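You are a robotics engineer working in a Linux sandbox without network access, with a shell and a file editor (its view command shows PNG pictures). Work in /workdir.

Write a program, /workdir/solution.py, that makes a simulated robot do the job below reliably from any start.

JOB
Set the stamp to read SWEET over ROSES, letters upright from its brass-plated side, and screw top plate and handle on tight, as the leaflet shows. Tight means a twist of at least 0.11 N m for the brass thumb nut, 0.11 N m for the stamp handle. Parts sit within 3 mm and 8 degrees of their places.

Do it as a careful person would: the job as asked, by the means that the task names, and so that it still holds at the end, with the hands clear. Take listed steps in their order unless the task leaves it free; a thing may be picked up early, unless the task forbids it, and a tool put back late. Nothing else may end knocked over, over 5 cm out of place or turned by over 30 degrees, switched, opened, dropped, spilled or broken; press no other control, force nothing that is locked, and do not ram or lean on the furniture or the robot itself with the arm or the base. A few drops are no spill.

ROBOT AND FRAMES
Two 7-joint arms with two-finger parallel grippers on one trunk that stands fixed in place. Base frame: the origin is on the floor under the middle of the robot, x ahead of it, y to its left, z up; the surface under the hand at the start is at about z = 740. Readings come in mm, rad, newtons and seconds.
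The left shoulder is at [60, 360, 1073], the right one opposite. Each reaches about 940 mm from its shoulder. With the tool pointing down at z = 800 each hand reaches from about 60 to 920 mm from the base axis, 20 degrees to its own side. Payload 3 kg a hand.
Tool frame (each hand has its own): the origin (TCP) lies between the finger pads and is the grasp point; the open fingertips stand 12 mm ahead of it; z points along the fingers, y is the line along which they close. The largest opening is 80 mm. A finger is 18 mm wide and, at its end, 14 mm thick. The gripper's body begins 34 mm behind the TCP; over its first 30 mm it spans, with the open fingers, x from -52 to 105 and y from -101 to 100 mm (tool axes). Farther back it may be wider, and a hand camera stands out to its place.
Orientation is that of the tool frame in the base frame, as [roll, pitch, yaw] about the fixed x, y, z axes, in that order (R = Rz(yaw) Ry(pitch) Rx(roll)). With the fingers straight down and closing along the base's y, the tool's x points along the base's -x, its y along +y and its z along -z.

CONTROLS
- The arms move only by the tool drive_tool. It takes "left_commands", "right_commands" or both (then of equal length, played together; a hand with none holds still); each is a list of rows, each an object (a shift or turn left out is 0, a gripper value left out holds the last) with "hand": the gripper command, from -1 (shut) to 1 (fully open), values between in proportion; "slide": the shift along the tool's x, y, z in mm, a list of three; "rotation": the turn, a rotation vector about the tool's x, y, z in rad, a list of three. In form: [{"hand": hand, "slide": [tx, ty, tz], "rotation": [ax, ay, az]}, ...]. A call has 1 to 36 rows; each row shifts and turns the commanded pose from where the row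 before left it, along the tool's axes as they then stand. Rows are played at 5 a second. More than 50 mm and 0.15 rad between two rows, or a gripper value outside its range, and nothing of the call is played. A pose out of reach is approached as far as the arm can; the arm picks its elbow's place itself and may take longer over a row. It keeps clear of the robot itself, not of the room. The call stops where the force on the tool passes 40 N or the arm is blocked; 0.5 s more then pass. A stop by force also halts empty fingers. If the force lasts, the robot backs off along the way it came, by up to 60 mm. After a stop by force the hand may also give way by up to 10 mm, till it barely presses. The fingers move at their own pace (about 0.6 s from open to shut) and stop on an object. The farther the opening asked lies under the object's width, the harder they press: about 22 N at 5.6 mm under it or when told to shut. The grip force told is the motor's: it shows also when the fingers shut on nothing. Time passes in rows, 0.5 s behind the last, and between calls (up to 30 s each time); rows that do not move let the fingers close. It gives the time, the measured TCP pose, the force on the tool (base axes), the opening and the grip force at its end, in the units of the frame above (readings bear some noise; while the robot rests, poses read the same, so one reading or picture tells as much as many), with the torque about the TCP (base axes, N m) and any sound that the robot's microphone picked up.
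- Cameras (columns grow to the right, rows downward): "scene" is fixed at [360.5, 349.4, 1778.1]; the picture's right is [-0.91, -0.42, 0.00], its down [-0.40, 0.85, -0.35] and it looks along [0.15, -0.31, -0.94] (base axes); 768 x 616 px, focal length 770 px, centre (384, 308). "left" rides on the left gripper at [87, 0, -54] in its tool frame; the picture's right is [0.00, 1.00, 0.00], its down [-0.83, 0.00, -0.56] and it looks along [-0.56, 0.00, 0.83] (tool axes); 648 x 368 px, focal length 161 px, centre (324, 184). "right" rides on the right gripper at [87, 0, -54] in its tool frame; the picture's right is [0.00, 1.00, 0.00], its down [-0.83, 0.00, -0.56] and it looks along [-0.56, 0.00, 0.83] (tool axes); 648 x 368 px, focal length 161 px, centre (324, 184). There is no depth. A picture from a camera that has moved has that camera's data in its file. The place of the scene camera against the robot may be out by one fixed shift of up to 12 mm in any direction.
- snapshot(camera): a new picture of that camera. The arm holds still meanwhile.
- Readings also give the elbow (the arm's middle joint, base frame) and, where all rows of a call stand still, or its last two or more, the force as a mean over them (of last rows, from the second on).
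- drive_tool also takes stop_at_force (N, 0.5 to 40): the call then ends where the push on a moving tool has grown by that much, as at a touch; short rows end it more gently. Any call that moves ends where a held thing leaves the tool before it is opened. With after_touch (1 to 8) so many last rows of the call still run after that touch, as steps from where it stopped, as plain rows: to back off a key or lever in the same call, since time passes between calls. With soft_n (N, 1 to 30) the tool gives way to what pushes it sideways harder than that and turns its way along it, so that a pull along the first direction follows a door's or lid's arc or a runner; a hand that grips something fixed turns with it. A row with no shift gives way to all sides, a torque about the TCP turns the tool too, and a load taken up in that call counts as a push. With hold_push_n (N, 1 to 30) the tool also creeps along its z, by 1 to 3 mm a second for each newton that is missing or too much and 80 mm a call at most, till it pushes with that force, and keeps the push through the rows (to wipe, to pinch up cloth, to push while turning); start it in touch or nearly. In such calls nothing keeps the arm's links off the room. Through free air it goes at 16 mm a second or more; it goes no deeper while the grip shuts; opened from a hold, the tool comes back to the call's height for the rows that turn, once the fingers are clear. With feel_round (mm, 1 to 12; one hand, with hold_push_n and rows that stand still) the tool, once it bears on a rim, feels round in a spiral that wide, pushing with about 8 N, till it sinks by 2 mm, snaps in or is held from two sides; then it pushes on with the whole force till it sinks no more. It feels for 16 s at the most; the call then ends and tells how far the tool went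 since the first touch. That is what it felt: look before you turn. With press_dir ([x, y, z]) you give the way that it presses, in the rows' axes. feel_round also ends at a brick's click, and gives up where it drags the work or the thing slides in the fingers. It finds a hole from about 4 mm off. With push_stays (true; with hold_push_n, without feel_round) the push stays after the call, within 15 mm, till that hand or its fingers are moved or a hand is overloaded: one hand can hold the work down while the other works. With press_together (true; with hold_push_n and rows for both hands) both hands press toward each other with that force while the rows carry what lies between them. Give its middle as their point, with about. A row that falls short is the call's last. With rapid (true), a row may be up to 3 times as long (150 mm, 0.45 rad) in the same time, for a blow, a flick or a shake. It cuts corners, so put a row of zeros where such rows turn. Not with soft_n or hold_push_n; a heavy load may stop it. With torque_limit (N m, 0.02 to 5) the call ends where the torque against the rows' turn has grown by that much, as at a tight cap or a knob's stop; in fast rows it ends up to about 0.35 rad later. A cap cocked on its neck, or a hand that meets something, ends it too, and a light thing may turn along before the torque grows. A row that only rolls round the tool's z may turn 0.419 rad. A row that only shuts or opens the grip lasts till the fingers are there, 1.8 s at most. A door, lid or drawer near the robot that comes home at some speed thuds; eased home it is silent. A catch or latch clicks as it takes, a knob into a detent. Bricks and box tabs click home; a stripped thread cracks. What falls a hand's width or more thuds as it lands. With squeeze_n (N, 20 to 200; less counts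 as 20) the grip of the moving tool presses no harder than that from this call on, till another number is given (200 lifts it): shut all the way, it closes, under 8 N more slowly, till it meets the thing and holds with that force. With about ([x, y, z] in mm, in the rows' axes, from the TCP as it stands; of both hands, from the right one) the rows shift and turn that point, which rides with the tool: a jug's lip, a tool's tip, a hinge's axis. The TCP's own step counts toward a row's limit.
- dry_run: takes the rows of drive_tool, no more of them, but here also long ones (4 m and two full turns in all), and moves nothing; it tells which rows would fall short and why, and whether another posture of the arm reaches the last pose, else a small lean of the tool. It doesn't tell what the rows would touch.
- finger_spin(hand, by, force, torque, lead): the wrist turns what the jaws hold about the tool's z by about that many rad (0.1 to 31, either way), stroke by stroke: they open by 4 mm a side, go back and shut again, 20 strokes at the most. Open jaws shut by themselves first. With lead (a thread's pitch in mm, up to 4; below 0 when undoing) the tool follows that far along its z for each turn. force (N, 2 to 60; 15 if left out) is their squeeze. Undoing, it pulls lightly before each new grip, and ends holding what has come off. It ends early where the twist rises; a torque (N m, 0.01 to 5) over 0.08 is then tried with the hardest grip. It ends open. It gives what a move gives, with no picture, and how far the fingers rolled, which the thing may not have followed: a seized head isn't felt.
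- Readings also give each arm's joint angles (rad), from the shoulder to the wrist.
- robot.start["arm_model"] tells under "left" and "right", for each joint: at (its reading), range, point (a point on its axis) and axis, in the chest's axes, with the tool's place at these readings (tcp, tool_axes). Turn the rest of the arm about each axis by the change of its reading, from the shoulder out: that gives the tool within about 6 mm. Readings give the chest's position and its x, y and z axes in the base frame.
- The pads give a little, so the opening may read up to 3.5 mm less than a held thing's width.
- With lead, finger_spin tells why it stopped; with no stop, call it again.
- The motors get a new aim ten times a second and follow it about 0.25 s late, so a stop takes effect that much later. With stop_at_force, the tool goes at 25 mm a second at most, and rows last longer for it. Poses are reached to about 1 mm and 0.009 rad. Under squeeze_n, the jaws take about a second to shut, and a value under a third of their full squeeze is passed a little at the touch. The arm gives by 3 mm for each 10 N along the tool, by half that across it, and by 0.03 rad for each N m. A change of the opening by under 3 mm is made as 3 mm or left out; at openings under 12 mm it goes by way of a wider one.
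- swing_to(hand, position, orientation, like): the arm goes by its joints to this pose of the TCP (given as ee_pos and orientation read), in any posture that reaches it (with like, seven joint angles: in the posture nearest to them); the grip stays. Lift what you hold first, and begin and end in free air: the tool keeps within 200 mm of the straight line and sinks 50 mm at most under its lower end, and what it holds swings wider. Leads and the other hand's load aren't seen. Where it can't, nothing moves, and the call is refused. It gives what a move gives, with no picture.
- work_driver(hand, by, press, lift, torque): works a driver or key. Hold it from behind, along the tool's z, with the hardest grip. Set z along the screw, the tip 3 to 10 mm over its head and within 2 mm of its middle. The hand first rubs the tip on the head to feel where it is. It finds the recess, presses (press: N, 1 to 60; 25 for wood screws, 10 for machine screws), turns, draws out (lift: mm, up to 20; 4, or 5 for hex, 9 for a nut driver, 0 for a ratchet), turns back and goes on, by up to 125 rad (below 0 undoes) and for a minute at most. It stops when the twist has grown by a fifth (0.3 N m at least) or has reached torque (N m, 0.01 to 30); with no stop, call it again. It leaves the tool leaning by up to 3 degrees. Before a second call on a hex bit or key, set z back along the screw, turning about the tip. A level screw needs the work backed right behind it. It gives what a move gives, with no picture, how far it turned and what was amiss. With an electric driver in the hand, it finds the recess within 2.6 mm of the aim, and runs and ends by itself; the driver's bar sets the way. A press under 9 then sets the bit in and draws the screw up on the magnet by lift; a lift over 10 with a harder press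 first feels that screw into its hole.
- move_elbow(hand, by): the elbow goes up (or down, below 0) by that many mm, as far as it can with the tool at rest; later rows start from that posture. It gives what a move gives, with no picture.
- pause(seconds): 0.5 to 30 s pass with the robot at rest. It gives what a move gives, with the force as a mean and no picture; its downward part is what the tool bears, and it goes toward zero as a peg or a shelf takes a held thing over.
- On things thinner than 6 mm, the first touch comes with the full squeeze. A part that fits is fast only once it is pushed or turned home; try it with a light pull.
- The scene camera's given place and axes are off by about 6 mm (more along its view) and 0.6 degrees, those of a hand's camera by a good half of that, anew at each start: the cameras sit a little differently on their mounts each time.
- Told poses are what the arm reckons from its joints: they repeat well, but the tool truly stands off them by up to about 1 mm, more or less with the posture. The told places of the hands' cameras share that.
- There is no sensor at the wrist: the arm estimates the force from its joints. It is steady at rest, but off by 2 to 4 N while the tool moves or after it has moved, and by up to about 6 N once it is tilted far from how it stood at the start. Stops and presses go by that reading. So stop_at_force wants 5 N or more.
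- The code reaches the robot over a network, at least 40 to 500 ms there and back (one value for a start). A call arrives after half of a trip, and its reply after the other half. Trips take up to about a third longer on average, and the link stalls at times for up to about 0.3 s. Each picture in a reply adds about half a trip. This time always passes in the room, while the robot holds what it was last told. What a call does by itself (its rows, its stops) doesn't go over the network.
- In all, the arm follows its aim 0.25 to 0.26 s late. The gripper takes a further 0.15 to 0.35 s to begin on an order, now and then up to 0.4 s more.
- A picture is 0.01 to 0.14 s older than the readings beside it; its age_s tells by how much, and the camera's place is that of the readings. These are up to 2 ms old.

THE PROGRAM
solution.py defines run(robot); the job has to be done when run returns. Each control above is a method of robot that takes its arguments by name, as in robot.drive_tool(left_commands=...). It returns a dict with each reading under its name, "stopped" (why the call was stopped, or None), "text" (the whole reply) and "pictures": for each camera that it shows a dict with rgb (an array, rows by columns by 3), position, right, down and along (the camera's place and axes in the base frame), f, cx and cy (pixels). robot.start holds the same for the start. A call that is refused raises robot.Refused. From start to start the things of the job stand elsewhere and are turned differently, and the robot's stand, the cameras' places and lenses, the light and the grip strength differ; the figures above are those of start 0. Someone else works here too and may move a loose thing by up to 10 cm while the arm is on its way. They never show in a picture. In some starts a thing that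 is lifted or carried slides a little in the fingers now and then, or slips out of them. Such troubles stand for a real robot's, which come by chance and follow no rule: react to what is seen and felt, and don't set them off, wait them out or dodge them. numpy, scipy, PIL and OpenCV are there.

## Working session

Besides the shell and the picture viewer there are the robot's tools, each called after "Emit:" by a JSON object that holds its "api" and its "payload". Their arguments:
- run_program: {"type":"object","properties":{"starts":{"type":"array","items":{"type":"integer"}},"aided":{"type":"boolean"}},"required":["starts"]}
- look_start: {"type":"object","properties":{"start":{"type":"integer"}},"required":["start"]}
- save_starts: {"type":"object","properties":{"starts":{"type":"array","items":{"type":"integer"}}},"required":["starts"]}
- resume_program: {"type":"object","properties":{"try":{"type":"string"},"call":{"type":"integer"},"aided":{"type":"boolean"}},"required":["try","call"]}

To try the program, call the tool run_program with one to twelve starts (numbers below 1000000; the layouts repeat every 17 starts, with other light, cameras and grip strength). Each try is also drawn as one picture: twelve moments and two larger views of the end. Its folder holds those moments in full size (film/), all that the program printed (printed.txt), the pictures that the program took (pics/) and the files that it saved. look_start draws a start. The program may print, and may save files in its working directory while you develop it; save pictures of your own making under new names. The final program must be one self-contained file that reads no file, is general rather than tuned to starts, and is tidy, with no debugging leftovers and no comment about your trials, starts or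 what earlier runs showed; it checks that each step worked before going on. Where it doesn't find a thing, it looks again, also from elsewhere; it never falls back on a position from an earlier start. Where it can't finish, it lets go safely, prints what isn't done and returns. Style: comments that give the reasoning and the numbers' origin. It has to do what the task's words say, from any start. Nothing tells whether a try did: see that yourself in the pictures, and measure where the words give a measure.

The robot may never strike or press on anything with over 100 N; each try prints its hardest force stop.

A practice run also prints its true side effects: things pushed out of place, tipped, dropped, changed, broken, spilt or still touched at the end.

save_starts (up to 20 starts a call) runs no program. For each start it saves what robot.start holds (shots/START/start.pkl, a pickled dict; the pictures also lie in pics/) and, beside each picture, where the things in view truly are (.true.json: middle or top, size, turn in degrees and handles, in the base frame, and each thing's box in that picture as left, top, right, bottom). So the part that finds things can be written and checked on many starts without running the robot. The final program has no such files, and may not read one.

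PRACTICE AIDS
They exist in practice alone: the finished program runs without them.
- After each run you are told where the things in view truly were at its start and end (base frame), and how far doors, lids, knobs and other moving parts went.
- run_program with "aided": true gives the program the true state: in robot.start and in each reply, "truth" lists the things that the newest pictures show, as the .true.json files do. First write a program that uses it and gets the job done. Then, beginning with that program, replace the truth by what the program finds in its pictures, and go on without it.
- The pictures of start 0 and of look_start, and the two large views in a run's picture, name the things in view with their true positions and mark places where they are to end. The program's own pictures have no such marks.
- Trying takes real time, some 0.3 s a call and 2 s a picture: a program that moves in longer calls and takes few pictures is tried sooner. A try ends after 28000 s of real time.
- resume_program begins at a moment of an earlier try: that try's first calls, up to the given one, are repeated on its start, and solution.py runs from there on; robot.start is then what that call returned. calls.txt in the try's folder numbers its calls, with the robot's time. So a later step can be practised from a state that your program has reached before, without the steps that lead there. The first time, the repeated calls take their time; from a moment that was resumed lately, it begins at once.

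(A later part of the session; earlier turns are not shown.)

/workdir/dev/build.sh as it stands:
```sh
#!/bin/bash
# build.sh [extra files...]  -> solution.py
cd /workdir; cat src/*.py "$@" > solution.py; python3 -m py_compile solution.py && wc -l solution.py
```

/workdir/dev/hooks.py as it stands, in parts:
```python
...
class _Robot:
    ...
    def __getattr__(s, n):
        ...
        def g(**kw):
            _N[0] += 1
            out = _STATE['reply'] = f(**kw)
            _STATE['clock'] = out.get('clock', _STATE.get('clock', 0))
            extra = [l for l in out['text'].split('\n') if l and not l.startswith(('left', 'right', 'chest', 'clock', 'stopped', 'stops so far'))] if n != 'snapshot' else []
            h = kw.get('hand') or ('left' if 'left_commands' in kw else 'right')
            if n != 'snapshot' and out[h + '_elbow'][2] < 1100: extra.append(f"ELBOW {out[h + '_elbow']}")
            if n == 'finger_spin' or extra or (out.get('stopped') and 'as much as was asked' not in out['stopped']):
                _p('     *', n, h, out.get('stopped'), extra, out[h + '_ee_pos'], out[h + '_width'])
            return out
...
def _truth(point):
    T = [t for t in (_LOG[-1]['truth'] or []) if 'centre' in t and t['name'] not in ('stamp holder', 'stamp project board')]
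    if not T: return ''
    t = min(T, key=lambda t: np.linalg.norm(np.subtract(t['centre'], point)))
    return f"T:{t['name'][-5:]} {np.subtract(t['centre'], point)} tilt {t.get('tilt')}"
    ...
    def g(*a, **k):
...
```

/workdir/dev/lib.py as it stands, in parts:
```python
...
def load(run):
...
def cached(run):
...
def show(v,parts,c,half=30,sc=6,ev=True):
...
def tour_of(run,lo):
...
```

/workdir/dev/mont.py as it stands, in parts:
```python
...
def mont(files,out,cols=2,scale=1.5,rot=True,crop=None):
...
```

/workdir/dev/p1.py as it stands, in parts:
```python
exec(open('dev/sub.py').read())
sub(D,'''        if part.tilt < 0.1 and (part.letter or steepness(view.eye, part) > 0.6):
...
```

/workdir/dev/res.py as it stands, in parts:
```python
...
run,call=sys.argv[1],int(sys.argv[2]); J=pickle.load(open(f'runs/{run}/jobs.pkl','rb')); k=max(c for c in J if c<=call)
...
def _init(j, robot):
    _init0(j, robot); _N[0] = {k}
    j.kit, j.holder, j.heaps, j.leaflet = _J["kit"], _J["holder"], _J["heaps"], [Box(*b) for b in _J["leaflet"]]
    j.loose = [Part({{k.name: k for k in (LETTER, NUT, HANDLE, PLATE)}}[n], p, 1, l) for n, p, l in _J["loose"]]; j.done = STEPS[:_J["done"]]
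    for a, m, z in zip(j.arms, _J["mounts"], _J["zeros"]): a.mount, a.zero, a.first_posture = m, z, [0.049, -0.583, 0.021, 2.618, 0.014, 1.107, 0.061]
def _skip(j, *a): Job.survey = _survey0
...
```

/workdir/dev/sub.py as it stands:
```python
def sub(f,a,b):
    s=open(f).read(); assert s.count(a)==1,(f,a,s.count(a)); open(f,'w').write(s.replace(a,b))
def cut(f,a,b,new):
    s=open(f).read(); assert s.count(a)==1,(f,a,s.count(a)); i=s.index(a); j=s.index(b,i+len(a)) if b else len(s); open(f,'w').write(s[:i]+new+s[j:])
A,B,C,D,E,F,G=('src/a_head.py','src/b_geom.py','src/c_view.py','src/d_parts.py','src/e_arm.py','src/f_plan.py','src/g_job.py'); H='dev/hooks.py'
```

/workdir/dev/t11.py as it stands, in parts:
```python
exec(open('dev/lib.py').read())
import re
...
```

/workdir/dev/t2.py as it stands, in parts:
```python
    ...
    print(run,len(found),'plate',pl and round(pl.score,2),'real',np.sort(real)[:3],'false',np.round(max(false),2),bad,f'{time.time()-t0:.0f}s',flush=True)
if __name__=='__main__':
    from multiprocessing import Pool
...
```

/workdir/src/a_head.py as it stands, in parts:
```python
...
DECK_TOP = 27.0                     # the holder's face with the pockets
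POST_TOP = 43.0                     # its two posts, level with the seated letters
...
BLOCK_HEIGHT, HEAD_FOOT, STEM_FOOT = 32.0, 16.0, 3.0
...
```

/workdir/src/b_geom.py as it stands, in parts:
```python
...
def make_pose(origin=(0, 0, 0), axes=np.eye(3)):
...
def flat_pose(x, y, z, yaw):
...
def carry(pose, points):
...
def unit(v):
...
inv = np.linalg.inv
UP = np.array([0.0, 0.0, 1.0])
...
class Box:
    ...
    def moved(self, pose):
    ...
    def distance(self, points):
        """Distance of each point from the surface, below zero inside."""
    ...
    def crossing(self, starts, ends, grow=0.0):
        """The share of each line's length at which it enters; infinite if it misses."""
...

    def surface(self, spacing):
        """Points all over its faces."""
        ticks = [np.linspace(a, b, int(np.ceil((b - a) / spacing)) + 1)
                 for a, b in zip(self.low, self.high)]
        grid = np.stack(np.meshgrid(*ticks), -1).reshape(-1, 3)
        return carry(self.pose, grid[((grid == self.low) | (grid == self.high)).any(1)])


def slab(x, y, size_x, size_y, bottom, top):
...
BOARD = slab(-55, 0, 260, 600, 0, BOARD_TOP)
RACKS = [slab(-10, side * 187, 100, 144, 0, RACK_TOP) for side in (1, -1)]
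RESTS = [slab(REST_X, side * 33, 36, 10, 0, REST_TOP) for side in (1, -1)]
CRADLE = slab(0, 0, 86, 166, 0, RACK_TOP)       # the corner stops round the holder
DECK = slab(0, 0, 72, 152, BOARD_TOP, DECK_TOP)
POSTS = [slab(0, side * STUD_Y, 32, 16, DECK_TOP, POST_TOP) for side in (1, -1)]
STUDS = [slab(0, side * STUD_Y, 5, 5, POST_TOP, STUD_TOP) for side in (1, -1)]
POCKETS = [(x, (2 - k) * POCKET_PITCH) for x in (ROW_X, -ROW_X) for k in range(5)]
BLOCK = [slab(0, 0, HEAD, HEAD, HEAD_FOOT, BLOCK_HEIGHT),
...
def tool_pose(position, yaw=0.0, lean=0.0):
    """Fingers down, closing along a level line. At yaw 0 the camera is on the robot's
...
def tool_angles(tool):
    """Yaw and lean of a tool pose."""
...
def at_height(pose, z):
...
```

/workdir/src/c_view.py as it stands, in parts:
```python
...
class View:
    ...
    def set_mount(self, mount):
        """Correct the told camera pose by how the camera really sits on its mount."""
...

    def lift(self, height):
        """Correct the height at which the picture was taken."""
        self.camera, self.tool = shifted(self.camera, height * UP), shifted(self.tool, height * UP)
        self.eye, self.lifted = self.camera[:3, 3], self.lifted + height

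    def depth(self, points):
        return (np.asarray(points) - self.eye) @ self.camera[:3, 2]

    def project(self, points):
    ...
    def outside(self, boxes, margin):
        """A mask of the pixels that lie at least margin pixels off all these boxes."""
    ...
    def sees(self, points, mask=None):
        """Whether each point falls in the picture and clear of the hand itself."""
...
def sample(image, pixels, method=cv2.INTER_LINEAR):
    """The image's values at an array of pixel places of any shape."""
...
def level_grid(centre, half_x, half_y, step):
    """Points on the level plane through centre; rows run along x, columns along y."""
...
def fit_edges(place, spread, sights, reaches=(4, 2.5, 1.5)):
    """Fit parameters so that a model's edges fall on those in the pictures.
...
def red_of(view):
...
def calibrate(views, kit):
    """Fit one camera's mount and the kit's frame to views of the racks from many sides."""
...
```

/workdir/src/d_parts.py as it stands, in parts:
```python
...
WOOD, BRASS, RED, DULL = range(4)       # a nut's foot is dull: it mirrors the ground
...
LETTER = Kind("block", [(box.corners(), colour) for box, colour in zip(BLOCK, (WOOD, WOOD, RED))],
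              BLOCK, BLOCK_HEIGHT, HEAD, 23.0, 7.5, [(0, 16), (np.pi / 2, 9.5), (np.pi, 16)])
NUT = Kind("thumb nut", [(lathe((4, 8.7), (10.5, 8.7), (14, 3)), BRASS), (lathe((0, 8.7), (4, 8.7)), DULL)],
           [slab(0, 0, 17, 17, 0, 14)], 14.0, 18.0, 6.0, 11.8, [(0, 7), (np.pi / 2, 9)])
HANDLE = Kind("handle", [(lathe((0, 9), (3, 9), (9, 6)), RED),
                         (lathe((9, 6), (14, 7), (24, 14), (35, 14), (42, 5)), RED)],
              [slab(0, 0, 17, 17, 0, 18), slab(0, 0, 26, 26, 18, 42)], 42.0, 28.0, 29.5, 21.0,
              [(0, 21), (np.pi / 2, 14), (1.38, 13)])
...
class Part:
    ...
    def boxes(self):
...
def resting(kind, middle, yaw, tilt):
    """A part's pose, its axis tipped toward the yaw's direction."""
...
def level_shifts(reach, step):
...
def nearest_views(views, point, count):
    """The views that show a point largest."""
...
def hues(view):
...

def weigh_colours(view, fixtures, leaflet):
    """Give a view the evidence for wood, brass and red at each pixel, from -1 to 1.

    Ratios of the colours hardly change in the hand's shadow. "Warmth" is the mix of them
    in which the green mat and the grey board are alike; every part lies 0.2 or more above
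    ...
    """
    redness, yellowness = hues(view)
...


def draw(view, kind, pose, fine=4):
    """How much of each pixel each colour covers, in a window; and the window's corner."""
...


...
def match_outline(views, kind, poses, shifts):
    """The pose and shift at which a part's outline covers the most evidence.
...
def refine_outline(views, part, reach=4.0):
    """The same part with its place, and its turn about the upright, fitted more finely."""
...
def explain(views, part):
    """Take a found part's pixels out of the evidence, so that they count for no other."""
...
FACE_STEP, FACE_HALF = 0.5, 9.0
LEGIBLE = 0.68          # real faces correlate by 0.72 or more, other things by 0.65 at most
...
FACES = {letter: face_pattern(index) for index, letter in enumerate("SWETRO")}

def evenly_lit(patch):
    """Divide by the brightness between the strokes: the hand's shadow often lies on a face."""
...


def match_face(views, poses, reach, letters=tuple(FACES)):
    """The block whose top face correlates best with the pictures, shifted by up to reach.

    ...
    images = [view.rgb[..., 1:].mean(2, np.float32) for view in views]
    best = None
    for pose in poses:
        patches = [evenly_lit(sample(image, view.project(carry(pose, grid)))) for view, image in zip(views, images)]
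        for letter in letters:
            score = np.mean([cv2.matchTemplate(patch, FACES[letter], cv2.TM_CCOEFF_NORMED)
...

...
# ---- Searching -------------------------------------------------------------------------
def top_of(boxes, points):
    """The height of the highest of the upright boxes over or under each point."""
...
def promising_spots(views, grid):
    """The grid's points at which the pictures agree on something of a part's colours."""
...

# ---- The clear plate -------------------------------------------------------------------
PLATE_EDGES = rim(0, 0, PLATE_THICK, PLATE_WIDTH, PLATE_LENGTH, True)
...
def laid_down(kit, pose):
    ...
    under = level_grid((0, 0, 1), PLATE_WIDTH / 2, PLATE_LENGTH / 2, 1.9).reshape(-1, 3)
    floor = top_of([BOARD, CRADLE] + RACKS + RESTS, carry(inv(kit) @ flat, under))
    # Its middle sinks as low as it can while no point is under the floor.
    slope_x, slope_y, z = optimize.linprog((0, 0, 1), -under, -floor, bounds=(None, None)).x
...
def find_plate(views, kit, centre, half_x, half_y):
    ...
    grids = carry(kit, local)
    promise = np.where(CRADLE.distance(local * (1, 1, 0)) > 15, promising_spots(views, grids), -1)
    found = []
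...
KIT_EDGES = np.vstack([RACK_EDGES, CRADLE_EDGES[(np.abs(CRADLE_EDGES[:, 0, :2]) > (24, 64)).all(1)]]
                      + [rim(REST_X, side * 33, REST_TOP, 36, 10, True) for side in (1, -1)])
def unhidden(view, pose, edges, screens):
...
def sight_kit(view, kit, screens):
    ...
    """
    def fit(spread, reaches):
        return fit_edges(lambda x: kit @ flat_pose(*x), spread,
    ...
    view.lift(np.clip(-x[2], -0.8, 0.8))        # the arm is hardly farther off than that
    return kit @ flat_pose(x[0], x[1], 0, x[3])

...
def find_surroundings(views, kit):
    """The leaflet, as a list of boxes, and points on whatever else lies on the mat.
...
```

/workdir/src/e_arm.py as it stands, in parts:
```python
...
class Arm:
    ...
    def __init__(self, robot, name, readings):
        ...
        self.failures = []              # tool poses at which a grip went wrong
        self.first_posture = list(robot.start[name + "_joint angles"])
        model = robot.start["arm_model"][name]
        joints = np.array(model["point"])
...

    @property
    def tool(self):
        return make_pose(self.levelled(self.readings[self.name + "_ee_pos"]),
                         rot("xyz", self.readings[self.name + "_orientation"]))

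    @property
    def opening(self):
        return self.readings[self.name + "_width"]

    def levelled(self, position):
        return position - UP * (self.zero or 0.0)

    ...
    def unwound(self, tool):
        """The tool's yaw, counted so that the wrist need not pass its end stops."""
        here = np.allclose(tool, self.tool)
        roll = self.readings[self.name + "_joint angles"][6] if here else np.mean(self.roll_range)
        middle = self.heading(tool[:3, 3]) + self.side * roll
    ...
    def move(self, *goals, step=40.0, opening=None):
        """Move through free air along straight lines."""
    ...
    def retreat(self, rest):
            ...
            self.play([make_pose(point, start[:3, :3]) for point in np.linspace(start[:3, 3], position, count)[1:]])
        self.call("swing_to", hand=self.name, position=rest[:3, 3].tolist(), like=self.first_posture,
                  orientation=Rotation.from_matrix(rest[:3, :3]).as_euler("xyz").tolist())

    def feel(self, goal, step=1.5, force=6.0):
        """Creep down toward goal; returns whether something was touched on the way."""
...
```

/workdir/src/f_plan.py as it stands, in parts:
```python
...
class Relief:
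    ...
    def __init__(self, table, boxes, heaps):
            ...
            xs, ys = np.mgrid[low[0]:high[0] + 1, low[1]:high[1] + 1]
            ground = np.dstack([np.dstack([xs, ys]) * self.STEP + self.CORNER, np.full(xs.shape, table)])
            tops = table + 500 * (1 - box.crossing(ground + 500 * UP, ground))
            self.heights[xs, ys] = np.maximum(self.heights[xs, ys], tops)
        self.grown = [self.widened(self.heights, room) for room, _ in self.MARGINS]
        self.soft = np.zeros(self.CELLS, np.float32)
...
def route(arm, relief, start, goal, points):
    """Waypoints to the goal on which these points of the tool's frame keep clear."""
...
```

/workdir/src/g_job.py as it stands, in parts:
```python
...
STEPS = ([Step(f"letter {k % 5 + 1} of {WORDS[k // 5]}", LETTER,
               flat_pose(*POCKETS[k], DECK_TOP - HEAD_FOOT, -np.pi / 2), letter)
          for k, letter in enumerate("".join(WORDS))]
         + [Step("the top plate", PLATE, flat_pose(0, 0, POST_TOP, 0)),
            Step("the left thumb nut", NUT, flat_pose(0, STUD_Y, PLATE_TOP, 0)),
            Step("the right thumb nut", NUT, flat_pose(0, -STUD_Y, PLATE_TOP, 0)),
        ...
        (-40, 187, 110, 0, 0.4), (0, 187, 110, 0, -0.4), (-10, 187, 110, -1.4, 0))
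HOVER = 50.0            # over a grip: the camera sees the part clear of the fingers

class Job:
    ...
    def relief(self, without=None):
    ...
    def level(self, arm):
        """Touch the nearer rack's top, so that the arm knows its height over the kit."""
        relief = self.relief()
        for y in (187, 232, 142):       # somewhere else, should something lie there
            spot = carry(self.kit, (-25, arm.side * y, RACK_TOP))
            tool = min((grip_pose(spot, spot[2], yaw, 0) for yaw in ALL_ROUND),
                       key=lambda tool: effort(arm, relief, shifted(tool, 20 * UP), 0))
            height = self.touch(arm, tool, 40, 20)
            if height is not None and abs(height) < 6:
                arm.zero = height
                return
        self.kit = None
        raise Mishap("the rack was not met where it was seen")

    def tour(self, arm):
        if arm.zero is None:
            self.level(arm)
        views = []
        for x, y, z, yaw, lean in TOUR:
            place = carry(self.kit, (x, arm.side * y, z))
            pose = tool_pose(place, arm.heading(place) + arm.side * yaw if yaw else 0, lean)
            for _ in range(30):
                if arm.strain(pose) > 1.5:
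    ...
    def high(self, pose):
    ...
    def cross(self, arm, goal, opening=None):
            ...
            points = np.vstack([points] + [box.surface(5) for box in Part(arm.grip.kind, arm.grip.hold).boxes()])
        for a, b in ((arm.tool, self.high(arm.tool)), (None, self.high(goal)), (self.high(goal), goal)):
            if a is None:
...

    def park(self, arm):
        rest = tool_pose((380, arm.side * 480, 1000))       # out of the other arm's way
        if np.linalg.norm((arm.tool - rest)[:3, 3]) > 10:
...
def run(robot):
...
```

View /workdir/viz/a.png

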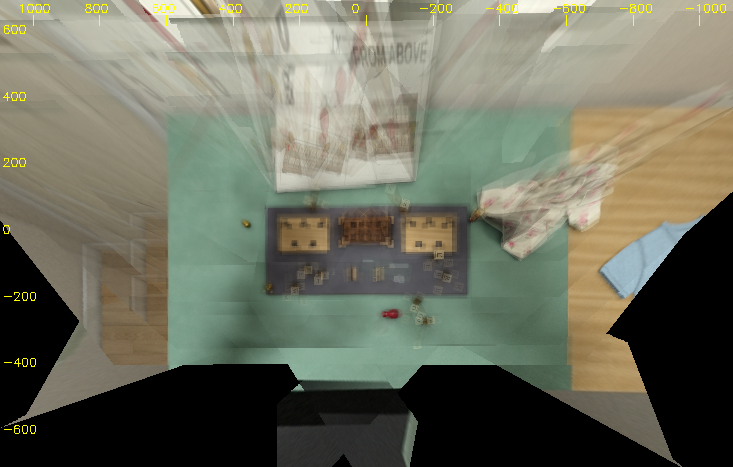

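```bash
cd /workdir && cat > /tmp/e.py <<'EOF'
exec(open('dev/sub.py').read())
sub(E,'''        self.first_posture = list(robot.start[name + "_joint angles"])
''','')
sub(E,'''    def levelled(self, position):''','''    @property
    def joints(self):
        return self.readings[self.name + "_joint angles"]

    @property
    def flipped(self):
        """Whether its first joint has swung round. It then stands off its readings in
        another way than when it was calibrated, by some millimetres."""
        return abs(self.joints[0]) > 1.6

    def levelled(self, position):''')
sub(E,'roll = self.readings[self.name + "_joint angles"][6] if here','roll = self.joints[6] if here')
cut(E,'''        self.call("swing_to", hand=self.name, position=rest''','    def feel(','''        self.swing(rest)

    def swing(self, goal):
        """Go by the joints, into the plain posture with the elbow up."""
        heading = self.heading(goal[:3, 3])
        like = [-self.side * heading, 0.25, 0.0, 2.1, 0.0, 0.8, self.side * (self.unwound(goal) - heading)]
        self.call("swing_to", hand=self.name, position=(goal[:3, 3] + UP * (self.zero or 0.0)).tolist(), like=like,
                  orientation=Rotation.from_matrix(goal[:3, :3]).as_euler("xyz").tolist())

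''')
cut(G,'''        for a, b in ((arm.tool, self.high(arm.tool))''','    def park(','''        relief = self.relief()
        if arm.tool[2, 3] < self.high(arm.tool)[2, 3] - 2:
            arm.move(self.high(arm.tool), step=25)
        # The shoulder flips, if at all, where the upper arm passes the upright. Near
        # that place it takes only a small swing to undo it.
        out = (goal[:3, 3] - arm.shoulder) * (1, 1, 0)
        upright = arm.shoulder + unit(out) * min(np.linalg.norm(out), UNFOLDED)
        upright = at_height(tool_pose(upright, tool_angles(goal)[0]), self.kit[2, 3] + 190)
        for _ in range(2):
            if arm.flipped or (arm.joints[1] < 0 and np.linalg.norm(out) > UNFOLDED):
                arm.move(*route(arm, relief, arm.tool, upright, points), opening=opening)
                if arm.flipped:
                    arm.swing(upright)
            arm.move(*route(arm, relief, arm.tool, self.high(goal), points), opening=opening)
            if not arm.flipped:
                break
        if goal[2, 3] < self.high(goal)[2, 3] - 2:
            arm.move(goal, step=25)

''')
sub(G,"tool_pose((380, arm.side * 480, 1000))       # out","tool_pose((570, arm.side * 550, 940))        # out")
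sub(G,"HOVER = 50.0 ","UNFOLDED = 530.0        # with the TCP so far from the shoulder, the upper arm leans forward\nHOVER = 50.0 ")
cut(D,'''    def fit(spread, reaches):''','''    return kit @ flat_pose(x[0], x[1], 0, x[3])''','''    edges = unhidden(view, kit, KIT_EDGES, screens)
    edges = edges[np.linalg.norm(carry(kit, edges[:, 0]) - view.eye, axis=1) < 270]

    def fit(spread, reaches):
        return fit_edges(lambda x: kit @ flat_pose(*x), spread, lambda _: [(view, red_of(view), 4.0, edges)], reaches)

    x, share = fit((2, 2, 1.0, 0.01), (3, 2, 1.5))
    far, far_share = fit((6, 6, 1.0, 0.03), (8, 5, 3, 2, 1.5))      # the board slides easily
    if far_share > share + 0.1:
        x, share = far, far_share
    if share < 0.35:
        return None
    trust = 4.0 if share * len(edges) > 80 else 0.6     # few edges hardly tell height from place
    view.lift(np.clip(-x[2], -trust, trust))
''')
sub(H,"if n == 'finger_spin' or","if n in ('finger_spin', 'swing_to') or")
sub(H,"out[h + '_ee_pos'], out[h + '_width'])","out[h + '_ee_pos'], out[h + '_width'], out[h + '_joint angles'][:3] if n == 'swing_to' else '')")
sub('dev/res.py',"a.mount, a.zero, a.first_posture = m, z, [0.049, -0.583, 0.021, 2.618, 0.014, 1.107, 0.061]","a.mount, a.zero = m, z")
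EOF
python3 /tmp/e.py; sed -i 's/    for arm in j.arms:\n//' dev/x_drop.py; dev/build.sh dev/hooks.py; cat > dev/t12.py <<'EOF'
# landed parts of the drop runs: truth in the kit frame
exec(open('dev/lib.py').read())
def last_tour(run):
    V=load(run); lo=max(i for i,v in enumerate(V) if 'tour' in v.who and v.arm=='left' and not('tour' in V[i-1].who and V[i-1].arm=='left'))
    (Lv,Rv),j,T=tour_of(run,lo); ex=V[lo+20:]
    for v in ex:
        v.set_mount(j['mounts'][v.arm=='right'])
        for t in v.truth or []:
            if 'tilt' in t and not any(t['name']==o['name'] and np.linalg.norm(np.subtract(t['centre'],o['centre']))<4 for o in T): T.append(t)
    return Lv,Rv,ex,j,[t for t in T if not t['name'].startswith(('stamp pro','stamp hol','stamp lea','floral'))]
if __name__=='__main__':
  for s in (6,15,0,2,3,4):
    Lv,Rv,ex,j,T=last_tour(f'019_start{s}')
    print(s,j['done'],' '.join(f"{t['name'][-5:]}{np.round(carry(inv(j['kit']),t['centre'])).astype(int)}~{t['tilt']}" for t in T))
EOF
python3 dev/t12.py
```

```text
1848 solution.py
6 0 block[17 44 27]~0 block[-90 235  25]~0 block[ 67 -85  25]~0 block[-16 133  32]~0 block[-17 201  32]~0 block[-157 -104   18]~90 block[-167  -67   25]~0 block[-62  41  18]~90 block[-72 -15  25]~0 block[-137 -173   18]~90 plate[-125    0   24]~0 b nut[-122  217   16]~0 b nut[-34 106  18]~87 andle[ 0  0 48]~0
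15 3 block[-24 -17  36]~90 block[17 22 27]~0 block[-332  -47   16]~0 block[ 18 -22  27]~0 block[121  64   9]~90 block[-104 -208   18]~90 block[ -55 -188   25]~90 block[-60  81  18]~90 block[ -86 -258   25]~0 block[18 44 27]~0 plate[ 10 -15  57]~16 b nut[-140 -110   16]~0 b nut[-265 -183    7]~0 andle[-159   97   30]~0
0 2 block[-85 -89  18]~90 block[15 22 27]~0 block[-253  121    9]~90 block[ 27 103  21]~78 block[-170   90   18]~90 block[-227 -157    9]~90 block[-137 -105   25]~0 block[-12  25  43]~180 block[-287  174   16]~0 block[16 45 27]~0 plate[79 -9 15]~16 b nut[-96 -66  16]~180 b nut[ -6 104  16]~180 andle[-159  -86   30]~0
2 0 block[-155 -169   26]~123 block[-70 111  25]~0 block[-177 -190   18]~90 block[-8 36 36]~90 block[-9 -9 43]~0 block[-119 -207   25]~0 block[-165 -112   25]~0 block[104  45   9]~90 block[  0 -41  43]~0 block[ 34 -20  43]~0 plate[-73 -18  20]~8 b nut[-102  -43   23]~91 b nut[ 73 331   7]~0 andle[-231 -100   21]~0
3 2 block[ -65 -104   25]~0 block[19 21 27]~0 block[  28 -174   32]~0 block[-88 148  25]~0 block[-87  77  25]~0 block[-15  44  27]~0 block[ -13 -246   32]~0 block[-81 -14  18]~90 block[ -92 -213   25]~0 block[19 43 27]~0 plate[-124   -1   24]~0 b nut[ 51 103  18]~87 b nut[-126  238   16]~0 andle[-251 -223   21]~0
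4 3 block[-83 -95  18]~90 block[17 21 27]~0 block[   6 -229   32]~0 block[18 -1 27]~0 block[-121  240   25]~0 block[-212 -125   16]~0 block[ -5 -23  36]~90 block[18 44 27]~0 block[-104 -114   18]~90 block[-68  28  18]~90 plate[-61  -9  33]~12 b nut[ 31 159  23]~0 b nut[ 55 124  16]~0 andle[-138 -106   22]~79
```

```bash
cd /workdir && export OMP_NUM_THREADS=1; cat > /tmp/v.py <<'EOF'
exec(open('dev/t12.py').read().split("if __name__")[0])
ims=[]
for s,pts in ((15,[(-24,-17,36)]),(0,[(-12,25,43),(-96,-66,16),(-6,104,16),(27,103,21)]),(2,[(-8,36,36),(-102,-43,23)]),(4,[(-5,-23,36),(31,159,23)]),(3,[(51,103,18)]),(6,[(-34,106,18),(-122,217,16)])):
    Lv,Rv,ex,j,T=last_tour(f'019_start{s}')
    for p in pts:
        c=carry(j['kit'],p)
        for v in nearest_views(Lv+Rv,c,4): ims.append(show(v,[],c,half=22,sc=4,ev=False))
mont(ims,'viz/a.png',cols=8,scale=1)
EOF
python3 /tmp/v.py
```

```text
(no output)
```

View /workdir/viz/a.png

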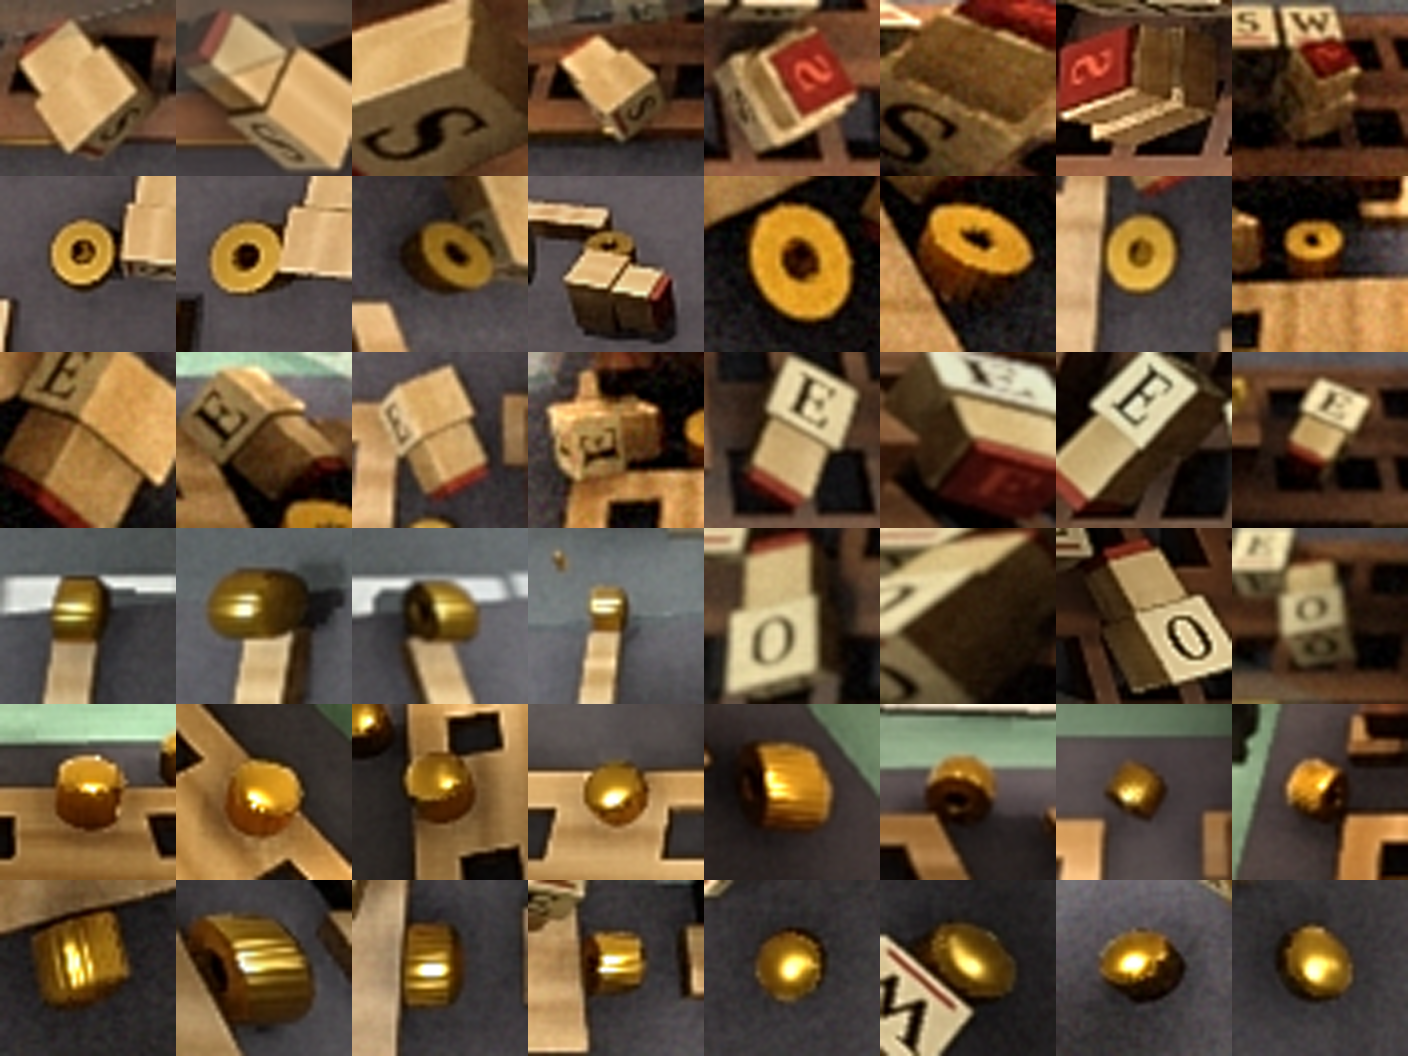

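```bash
cd /workdir && cp -r src /tmp/src_bak1 && cat > /tmp/e.py <<'EOF'
exec(open('dev/sub.py').read())
sub(B,'''    def surface(self, spacing):''','''    def top(self, points):
        """The height of its upper side at these places; minus infinity beside it."""
        ground = np.asarray(points) * (1, 1, 0)
        return 2000 * (1 - self.crossing(ground + 2000 * UP, ground))

    def surface(self, spacing):''')
sub(B,'''POCKETS = [''','''# Where a loose part may rest: the table round the board, the board, the racks, and the
# holder, on which a block can be deep in a pocket, in its mouth, or on top of others.
SHELVES = ([slab(-300, 0, 230, 1160, -1, 0), slab(165, 0, 180, 1160, -1, 0)]
           + [slab(-55, side * 440, 260, 280, -1, 0) for side in (1, -1)] + [BOARD] + RACKS + [DECK]
           + [slab(0, 0, 50, 110, 0, top) for top in (DECK_TOP - 16, DECK_TOP - 3, POST_TOP)])
POCKETS = [''')
sub(F,'''            ground = np.dstack([np.dstack([xs, ys]) * self.STEP + self.CORNER, np.full(xs.shape, table)])
            tops = table + 500 * (1 - box.crossing(ground + 500 * UP, ground))
            self.heights[xs, ys] = np.maximum(self.heights[xs, ys], tops)
''','''            ground = np.dstack([np.dstack([xs, ys]) * self.STEP + self.CORNER, 0 * xs])
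            self.heights[xs, ys] = np.maximum(self.heights[xs, ys], box.top(ground))
''')
cut(C,'    def lift(self, height):','    def depth(self','''    def correct(self, change):
        """Correct the pose from which the picture was taken."""
        self.camera, self.tool = change @ self.camera, change @ self.tool
        self.eye, self.lifted = self.camera[:3, 3], self.lifted + change[2, 3]

''')
sub(D,'view.lift(np.clip(-x[2], -trust, trust))','view.correct(make_pose(UP * np.clip(-x[2], -trust, trust)))')

cut(D,'def weigh_colours(','def draw(','''def weigh_colours(view, kit, fitted, leaflet):
    """Give a view the evidence for wood, brass and red at each pixel, from -1 to 1.

    Ratios of the colours hardly change in the hand's shadow. "Warmth" is the mix of them
    in which the green mat and the grey board are alike; every part lies 0.2 or more above
    them. Before the pale fittings only the brass's and the red's own hues tell; before
    the red-brown holder, the blocks' wood is 0.1 to 0.25 more yellow than red.
    """
    redness, yellowness = hues(view)
    warmth = 0.62 * redness + 0.78 * yellowness
    ground = cv2.resize(warmth, None, fx=0.125, fy=0.125, interpolation=cv2.INTER_AREA)
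    ground = cv2.morphologyEx(ground, cv2.MORPH_OPEN, np.ones((9, 9), np.uint8))
    warmth = warmth - cv2.resize(cv2.blur(ground, (3, 3)), warmth.shape[::-1])
    warmth += 0.25 * ((view.rgb[..., 0] > 248) & (warmth > 0.05))       # overexposure pales the wood
    halfway = np.clip(0.45 * cv2.dilate(warmth, np.ones((5, 5), np.uint8)), 0.14, 0.33)   # up a blurred edge
    warm, red, deep_red, brass = (np.clip(x / 0.1, -1, 1) for x in
                                  (warmth - halfway, redness - 0.52, redness - 0.72, yellowness - 0.8))
    before_ground = [np.minimum(warm, np.minimum(-red, 0.6 - 0.4 * brass)),
                     np.minimum(warm, np.minimum(-deep_red, 0.55 + 0.45 * brass)),
                     np.minimum(warm, 0.3 + 0.7 * red)]
    before_fixtures = [np.minimum(0, -deep_red), np.minimum(brass, -red), deep_red]
    holder = view.outside([box.moved(kit) for box in [DECK] + POSTS], 0) == 0
    holder = ndimage.binary_erosion(holder, iterations=2) & (view.free * view.outside(fitted, 2) > 0)
    if holder.any():
        paler = (yellowness - redness)[holder]
        before_fixtures[WOOD][holder] = np.clip((paler - np.percentile(paler, 40) - 0.11) / 0.06, -1, 1)
    plain = view.outside([box.moved(kit) for box in FIXTURES] + fitted, 2)[..., None] > 0
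    view.evidence = np.where(plain, np.dstack(before_ground), np.dstack(before_fixtures))
    view.evidence[..., BRASS] = ndimage.grey_closing(view.evidence[..., BRASS], 7)     # its gleam
    view.evidence *= (view.free * view.outside(leaflet, 2))[..., None]     # it pictures the parts


''')
sub(B,'''# Where a loose part may rest''','''FIXTURES = RACKS + RESTS + [CRADLE, DECK] + POSTS + STUDS
# Where a loose part may rest''')

cut(D,'def evenly_lit(patch):','def match_face(','''def evenly_lit(patch, step):
    """Divide by the brightness between the strokes: the hand's shadow often lies on a face."""
    size = 2 * round(2 / step) + 1      # no stroke is 4 mm wide
    paper = cv2.morphologyEx(cv2.GaussianBlur(patch, (0, 0), 0.5 / step), cv2.MORPH_CLOSE, np.ones((size, size), np.uint8))
    return patch / np.maximum(paper, 8)


def inked(view):
    """Brightness without the red channel, in which the underline doesn't show."""
    return view.rgb[..., 1:].mean(2, np.float32)


''')
cut(D,'''    """The block whose top face correlates best''','''    best = None
''','''    """The block whose top face correlates best with the pictures, shifted by up to reach."""
    grid = level_grid((0, 0, BLOCK_HEIGHT), FACE_HALF + reach, FACE_HALF + reach, FACE_STEP)
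    images = [inked(view) for view in views]
''')
sub(D,'''        patches = [evenly_lit(sample(image, view.project(carry(pose, grid)))) for view, image in zip(views, images)]
''','''        patches = [evenly_lit(sample(image, view.project(carry(pose, grid))), FACE_STEP)
                   for view, image in zip(views, images)]
''')

cut(D,'def top_of(boxes, points):','# ---- The clear plate','''def shelf_grid(shelf, height, step):
    """Points at a height over a box's top, and a little beyond its edges."""
    middle, half = (shelf.low + shelf.high) / 2, (shelf.high - shelf.low) / 2 + 16
    return carry(shelf.pose, level_grid((*middle[:2], shelf.high[2] + height), *half[:2], step))


def support_levels(shelves, point):
    """The heights of the surfaces that a part near this point may rest on."""
    tops = [shelf.top(point + level_shifts(12, 12)).max() for shelf in shelves]
    return np.unique(np.round([top for top in tops if top > 0], 1))


def mosaic(views, grid, values):
    """What the pictures show at a grid's points, by values(view, pixels), the nearer ones
    counting for more. It fades to zero where there are only distant ones."""
    total, weights = np.zeros((2,) + grid.shape[:-1], np.float32)
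    for view in views:
        weight = view.sees(grid) * (200 / np.linalg.norm(grid - view.eye, axis=-1)) ** 3
        total += weight * values(view, view.project(grid))
        weights += weight
    return total / (weights + 0.15)


def peaks(scores, points, least, apart):
    """The best points, one after the other. The caller may lower scores meanwhile."""
    while scores.max() > least:
        index = np.unravel_index(scores.argmax(), scores.shape)
        scores[np.linalg.norm((points - points[index])[..., :2], axis=-1) < apart] = -1
        yield points[index]


def face_likeness(views, grid):
    """How well each point of a 1 mm grid correlates with any top face, turned any way."""
    ink = mosaic(views, grid, lambda view, pixels: evenly_lit(sample(inked(view), pixels), 1.0) - 1)
    disc = (np.linalg.norm(level_grid((0, 0, 0), FACE_HALF, FACE_HALF, 1.0), axis=-1) < 9.3).astype(np.float32)
    best = np.zeros_like(ink)
    for face, degrees in product(FACES.values(), range(0, 360, 15)):
        pattern = ndimage.rotate(face, degrees, reshape=False, order=1, mode="nearest")[::2, ::2]
        pattern = (pattern - pattern[disc > 0].mean()) * disc
        best = np.maximum(best, cv2.filter2D(ink, -1, pattern / np.linalg.norm(pattern)))
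    spread = cv2.filter2D(ink ** 2, -1, disc) - cv2.filter2D(ink, -1, disc) ** 2 / disc.sum()
    return best / np.sqrt(np.maximum(spread, 0) + 0.3)      # grain alone is to count for little


def find_upright_blocks(views, shelves):
    """The blocks whose faces can be read, whatever their colour and their ground."""
    grids = [shelf_grid(shelf, BLOCK_HEIGHT, 1.0) for shelf in shelves]
    scores = np.concatenate([face_likeness(views, grid).ravel() for grid in grids])
    points = np.vstack([grid.reshape(-1, 3) for grid in grids])[scores > 0.5]
    blocks = []
    for spot in peaks(np.append(scores[scores > 0.5], 0), np.vstack([points, UP]), 0.5, 12):
        near = nearest_views(views, spot, 3)
        readings = [read_block(near, flat_pose(*spot[:2], level, 0), 4, np.radians(np.arange(0, 360, 15)))
                    for level in support_levels(shelves, spot) if len(near) > 1]
        block = max(readings, key=lambda block: block.score, default=None)
        if block and block.score > LEGIBLE:
            blocks.append(block)
    return blocks


def identify(views, shelves, spot):
    """The part whose outline best explains the pictures near a spot, or None."""
    near = nearest_views(views, spot, 5)
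    if len(near) < 2:
        return None
    shifts, options = level_shifts(14, 1.4), []
    for kind in (LETTER, NUT, HANDLE):
        colour = kind.pieces[0][1]
        if np.mean([sample(view.evidence[..., colour], view.project(spot + shifts)) > 0.5 for view in near]) < 0.02:
            continue
        for (tilt, height), level in product(kind.rests, support_levels(shelves, spot)):
            span = 2 * np.pi if np.sin(tilt) > 0.1 else np.pi / 2 if kind is LETTER else 0.1
            poses = [resting(kind, (*spot[:2], level + height), yaw, tilt) for yaw in np.arange(0, span, 0.4)]
            options.append(match_outline(near[:3], kind, poses, shifts))
    options = [refine_outline(near, part) for part, _ in sorted(options, key=lambda option: -option[1])[:3]]
    # A nut's outline is much the same on its side, where it seldom comes to rest.
    part, _ = max(options, key=lambda o: o[1] * (0.8 if o[0].kind is NUT and o[0].tilt > 1 else 1), default=(None, 0))
    return part if part and part.score > 0.33 else None


def find_parts(views, shelves):
    """All blocks, nuts and handles that rest on these boxes."""
    parts = find_upright_blocks(views, shelves)
    for part in parts:
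        explain(views, part)
    grids = [shelf_grid(shelf, 8, 3.0) for shelf in shelves]
    promise = np.concatenate([ndimage.gaussian_filter(promise_at(views, grid), 1.5).ravel() for grid in grids])
    points = np.vstack([grid.reshape(-1, 3) for grid in grids])
    for spot in peaks(promise, points, 0.05, 15):
        part = identify(views, shelves, spot)
        if part:
            parts.append(part)
            explain(views, part)
            promise[np.min([box.distance(points) for box in part.boxes()], 0) < 10] = -1
    return parts


def promise_at(views, grid):
    """How far the pictures agree that something of a part's colours is at each point."""
    return mosaic(views, grid, lambda view, pixels: sample(view.evidence.max(2), pixels))


''')
sub(D,'promising_spots(views, grids)','promise_at(views, grids)')
sub(D,'''    floor = top_of([BOARD, CRADLE] + RACKS + RESTS, carry(inv(kit) @ flat, under))
''','''    floor = np.max([box.top(carry(inv(kit) @ flat, under)) for box in [BOARD, CRADLE] + RACKS + RESTS], 0).clip(0)
''')
EOF
python3 /tmp/e.py; cat > dev/t13.py <<'EOF'
# perception on tours: t13.py [drop|old|RUN:lo ...]
exec(open('dev/t12.py').read().split("if __name__")[0])
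_rb=read_block; SC=[]
def read_block(*a):
    b=_rb(*a); SC.append(b); return b
NAME={'block':'block','thumb nut':'b nut','handle':'andle','top plate':'plate'}
def data(run):
    if run.startswith('019'):
        Lv,Rv,ex,j,T=last_tour(run); return Lv,Rv,j['kit'],j['leaflet'],STEPS[:j['done']],T
    if ':' in run:
        (Lv,Rv),j,T=tour_of(run.split(':')[0],int(run.split(':')[1])); return Lv,Rv,j['kit'],j['leaflet'],STEPS[:j['done']],[t for t in T if t['name'][-5:] in NAME.values()]
    o,T=cached(run); return o['left'][1],o['right'][1],o['right'][0],None,[],[t for t in T if t['name'][-5:] in NAME.values()]
def prepare(run):
    Lv,Rv,kit,lf,done,T=data(run); VV=Lv+Rv
    for W in (Lv,Rv):
        m,k,sh=calibrate(W,kit)
        for v in W: v.correct(kit@inv(k))
    if lf is None: lf,_=find_surroundings(VV,kit)
    fitted=[Part(s.kind,kit@s.seat) for s in done]
    for v in VV: weigh_colours(v,kit,[b for p in fitted for b in p.boxes()],lf)
    for p in fitted: explain(VV,p)
    return VV,kit,fitted,T
def one(run):
    VV,kit,fitted,T=prepare(run); del SC[:]; t0=time.time()
    found=find_parts(VV,[s.moved(kit) for s in SHELVES]); t1=time.time()-t0
    bad=[]; left=[t for t in T if t['name'][-5:]!='plate']; real=[]
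    for p in found:
        t=min(T,key=lambda t:np.linalg.norm(t['centre']-p.middle)); e=np.linalg.norm(t['centre']-p.middle)
        if e<8 and t in left: left.remove(t)
        if p.letter: real.append(p.score)
        if e>4 or t['name'][-5:]!=NAME[p.kind.name] or abs(np.degrees(p.tilt)-t['tilt'])>15 or (p.kind is LETTER and t['tilt']<5 and not p.letter):
            bad.append(f"{p.kind.name}{p.letter or ''}~{np.degrees(p.tilt):.0f}{np.round(carry(inv(kit),p.middle)).astype(int)} s{p.score:.2f} (T {t['name'][-5:]}~{t['tilt']} e{e:.0f})")
    false=[b.score for b in SC if not any(t['name'][-5:]=='block' and t['tilt']<10 and np.linalg.norm((t['centre']-b.middle)[:2])<6 for t in T)]
    print(run,len(found),f'{t1:.0f}s reads {len(SC)} real {min(real):.2f} false {max(false+[0]):.2f}','BAD',bad,'MISSED',[f"{t['name'][-5:]}~{t['tilt']}{np.round(carry(inv(kit),t['centre'])).astype(int)}" for t in left],flush=True)
if __name__=='__main__':
    from multiprocessing import Pool
    cv2.setNumThreads(1); runs=[]
    for a in sys.argv[1:]:
        runs+=[f'019_start{s}' for s in (6,15,0,2,3,4)]+['018_start14:26','018_start13:66'] if a=='drop' else [os.path.basename(f)[6:-4] for f in sorted(glob.glob('dev/cache_*'))] if a=='old' else [a]
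    Pool(2).map(one,runs,1)
EOF
export OMP_NUM_THREADS=1 OPENBLAS_NUM_THREADS=1; time python3 dev/t13.py drop
```

```text
019_start15 15 64s reads 294 real 0.70 false 0.62 BAD ['block~0[-333  -47   16] s0.61 (T block~0 e1)', 'block~90[-218 -611   10] s0.83 (T block~0 e377)', 'block~90[-309 -608   10] s0.41 (T block~0 e415)', 'block~0[-268  602   16] s0.54 (T andle~0 e517)'] MISSED ['block~90[ -55 -188   25]']
019_start6 12 77s reads 373 real 0.85 false 0.62 BAD ['thumb nut~0[-34 106  16] s0.70 (T b nut~87 e2)'] MISSED ['block~0[17 44 27]']
019_start0 16 75s reads 340 real 0.70 false 0.59 BAD ['thumb nut~0[ -3 102  16] s0.82 (T b nut~180 e3)', 'thumb nut~0[-95 -66  16] s0.52 (T b nut~180 e1)', 'block~90[ 30 101  18] s0.48 (T block~78 e4)', 'block~0[-211 -603   16] s0.83 (T block~90 e447)', 'block~0[ 225 -610   16] s0.70 (T block~90 e606)', 'block~0[-180 -604   16] s0.76 (T block~90 e449)'] MISSED []
019_start2 13 66s reads 298 real 0.68 false 0.61 BAD ['block~90[-156 -169   18] s0.57 (T block~123 e8)', 'thumb nut~0[-101  -43   16] s0.39 (T b nut~91 e7)'] MISSED []
019_start4 15 64s reads 295 real 0.73 false 0.61 BAD ['block~90[-290 -610   10] s0.52 (T block~0 e483)', 'block~0[ 238 -598   16] s0.76 (T block~0 e437)', 'block~0[ 262 -590   16] s0.39 (T block~0 e443)'] MISSED ['block~0[18 -1 27]']
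019_start3 17 74s reads 356 real 0.68 false 0.62 BAD ['thumb nut~0[ 51 104  16] s0.57 (T b nut~87 e2)', 'block~0[ 233 -602   16] s0.75 (T block~0 e433)', 'block~0[-211 -605   16] s0.84 (T andle~0 e384)', 'block~0[ 271 -598   16] s0.68 (T block~0 e453)', 'block~90[-234  611   10] s0.58 (T b nut~0 e388)'] MISSED []
018_start14:26 17 72s reads 334 real 0.72 false 0.65 BAD ['block~0[ 119 -273   16] s0.77 (T block~0 e1)', 'block~0[ 225 -611   16] s0.73 (T block~0 e354)', 'block~90[-292 -611   10] s0.54 (T block~0 e401)', 'block~0[ 259 -601   16] s0.68 (T block~0 e358)', 'block~0[-211 -601   16] s0.79 (T block~0 e348)'] MISSED []
018_start13:66 12 75s reads 341 real 0.69 false 0.58 BAD [] MISSED ['block~0[16 43 27]']
real	4m51.964s
user	9m31.979s
sys	0m0.338s
```

```bash
cd /workdir && export OMP_NUM_THREADS=1 OPENBLAS_NUM_THREADS=1; sed -i 's/slab(-300, 0, 230, 1160, -1, 0), slab(165, 0, 180, 1160, -1, 0)/slab(-300, 0, 230, 1040, -1, 0), slab(165, 0, 180, 1040, -1, 0)/; s/slab(-55, side \* 440, 260, 280, -1, 0)/slab(-55, side * 410, 260, 220, -1, 0)/' src/b_geom.py; cat > /tmp/v.py <<'EOF'
exec(open('dev/t13.py').read().split("if __name__")[0])
def two(run):
    VV,kit,fitted,T=prepare(run); t0=time.time()
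    grids=[shelf_grid(s.moved(kit),32,1.0) for s in SHELVES]; S=[face_likeness(VV,g) for g in grids]; t1=time.time()-t0
    sc=np.concatenate([s.ravel() for s in S]); P=np.vstack([g.reshape(-1,3) for g in grids]); m=sc>0.4; sc=sc[m]; P=P[m]; s0=sc.copy()
    real=[];false=[]
    for p in peaks(sc,P,0.45,12):
        s=s0[(P==p).all(1)].max()
        t=[t for t in T if t['name'][-5:]=='block' and t['tilt']<10 and np.linalg.norm((t['centre']-p)[:2])<6]
        (real if t else false).append((round(float(s),2),*np.round(carry(inv(kit),p)).astype(int).tolist()))
    print(run,f'{t1:.0f}s',len(real),'of',sum(t['name'][-5:]=='block' and t['tilt']<10 for t in T),'real',real[-3:],'false',[sum(f[0]>x for f in false) for x in (.5,.55,.6,.65)],false[:4],flush=True)
from multiprocessing import Pool
cv2.setNumThreads(1)
Pool(2).map(two,['019_start6','019_start2','019_start4','019_start15','018_start14:26','018_start13:66'],1)
EOF
python3 /tmp/v.py
```

```text
Traceback (most recent call last):
  File "/tmp/v.py", line 1, in <module>
    exec(open('dev/t13.py').read().split("if __name__")[0])
    ~~~~^^^^^^^^^^^^^^^^^^^^^^^^^^^^^^^^^^^^^^^^^^^^^^^^^^^
  File "<string>", line 2
    exec(open('dev/t12.py').read().split("
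                                         ^
SyntaxError: unterminated string literal (detected at line 2)
```

```bash
cd /workdir && export OMP_NUM_THREADS=1 OPENBLAS_NUM_THREADS=1; python3 - <<'EOF'
s=open('dev/t12.py').read(); a=s[s.index('def last_tour'):s.index("if __name__")]
t=open('dev/t13.py').read(); b=t[t.index("NAME={"):t.index('def one(run)')]
open('dev/lib.py','a').write(a+b)
open('dev/t13.py','w').write(t.replace(b,'').replace("exec(open('dev/t12.py').read().split(\"if __name__\")[0])","exec(open('dev/lib.py').read())"))
EOF
sed -i '1s/.*/exec(open("dev\/lib.py").read())/' /tmp/v.py; python3 /tmp/v.py
```

```text
019_start2 7s 6 of 6 real [(0.87, -69, 110, 41), (0.82, -119, -207, 41), (0.76, 35, -21, 59)] false [130, 46, 15, 1] [(0.66, -82, -419, 32), (0.65, -20, 9, 56), (0.65, -18, -411, 32), (0.63, -25, 43, 41)]
019_start6 7s 7 of 7 real [(0.88, -72, -16, 41), (0.87, -90, 235, 41), (0.79, 17, 44, 43)] false [162, 52, 15, 2] [(0.66, -21, 49, 41), (0.66, 122, -531, 32), (0.65, -31, 202, 48), (0.65, -18, -410, 32)]
019_start4 7s 6 of 6 real [(0.88, 18, -1, 43), (0.83, -212, -126, 32), (0.82, 17, 44, 43)] false [134, 44, 13, 2] [(0.69, 9, -13, 43), (0.68, -76, -128, 48), (0.65, -19, 67, 41), (0.65, 70, -520, 32)]
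019_start15 7s 5 of 5 real [(0.86, -332, -46, 32), (0.84, 18, 44, 43), (0.81, 18, -22, 43)] false [133, 46, 13, 1] [(0.68, -74, -188, 41), (0.65, -18, -411, 32), (0.65, -81, -418, 32), (0.63, -17, 70, 56)]
018_start14:26 7s 10 of 10 real [(0.85, -274, -92, 32), (0.83, 18, 45, 43), (0.79, 119, -272, 32)] false [150, 64, 20, 1] [(0.68, 59, 313, 32), (0.65, 9, 143, 41), (0.65, -17, -186, 48), (0.65, -264, -103, 32)]
018_start13:66 7s 10 of 10 real [(0.86, -18, 44, 43), (0.86, 16, -23, 43), (0.82, 16, 43, 43)] false [147, 57, 14, 4] [(0.69, 8, 56, 43), (0.66, -108, -124, 41), (0.66, -12, 57, 43), (0.66, 11, -58, 43)]
```

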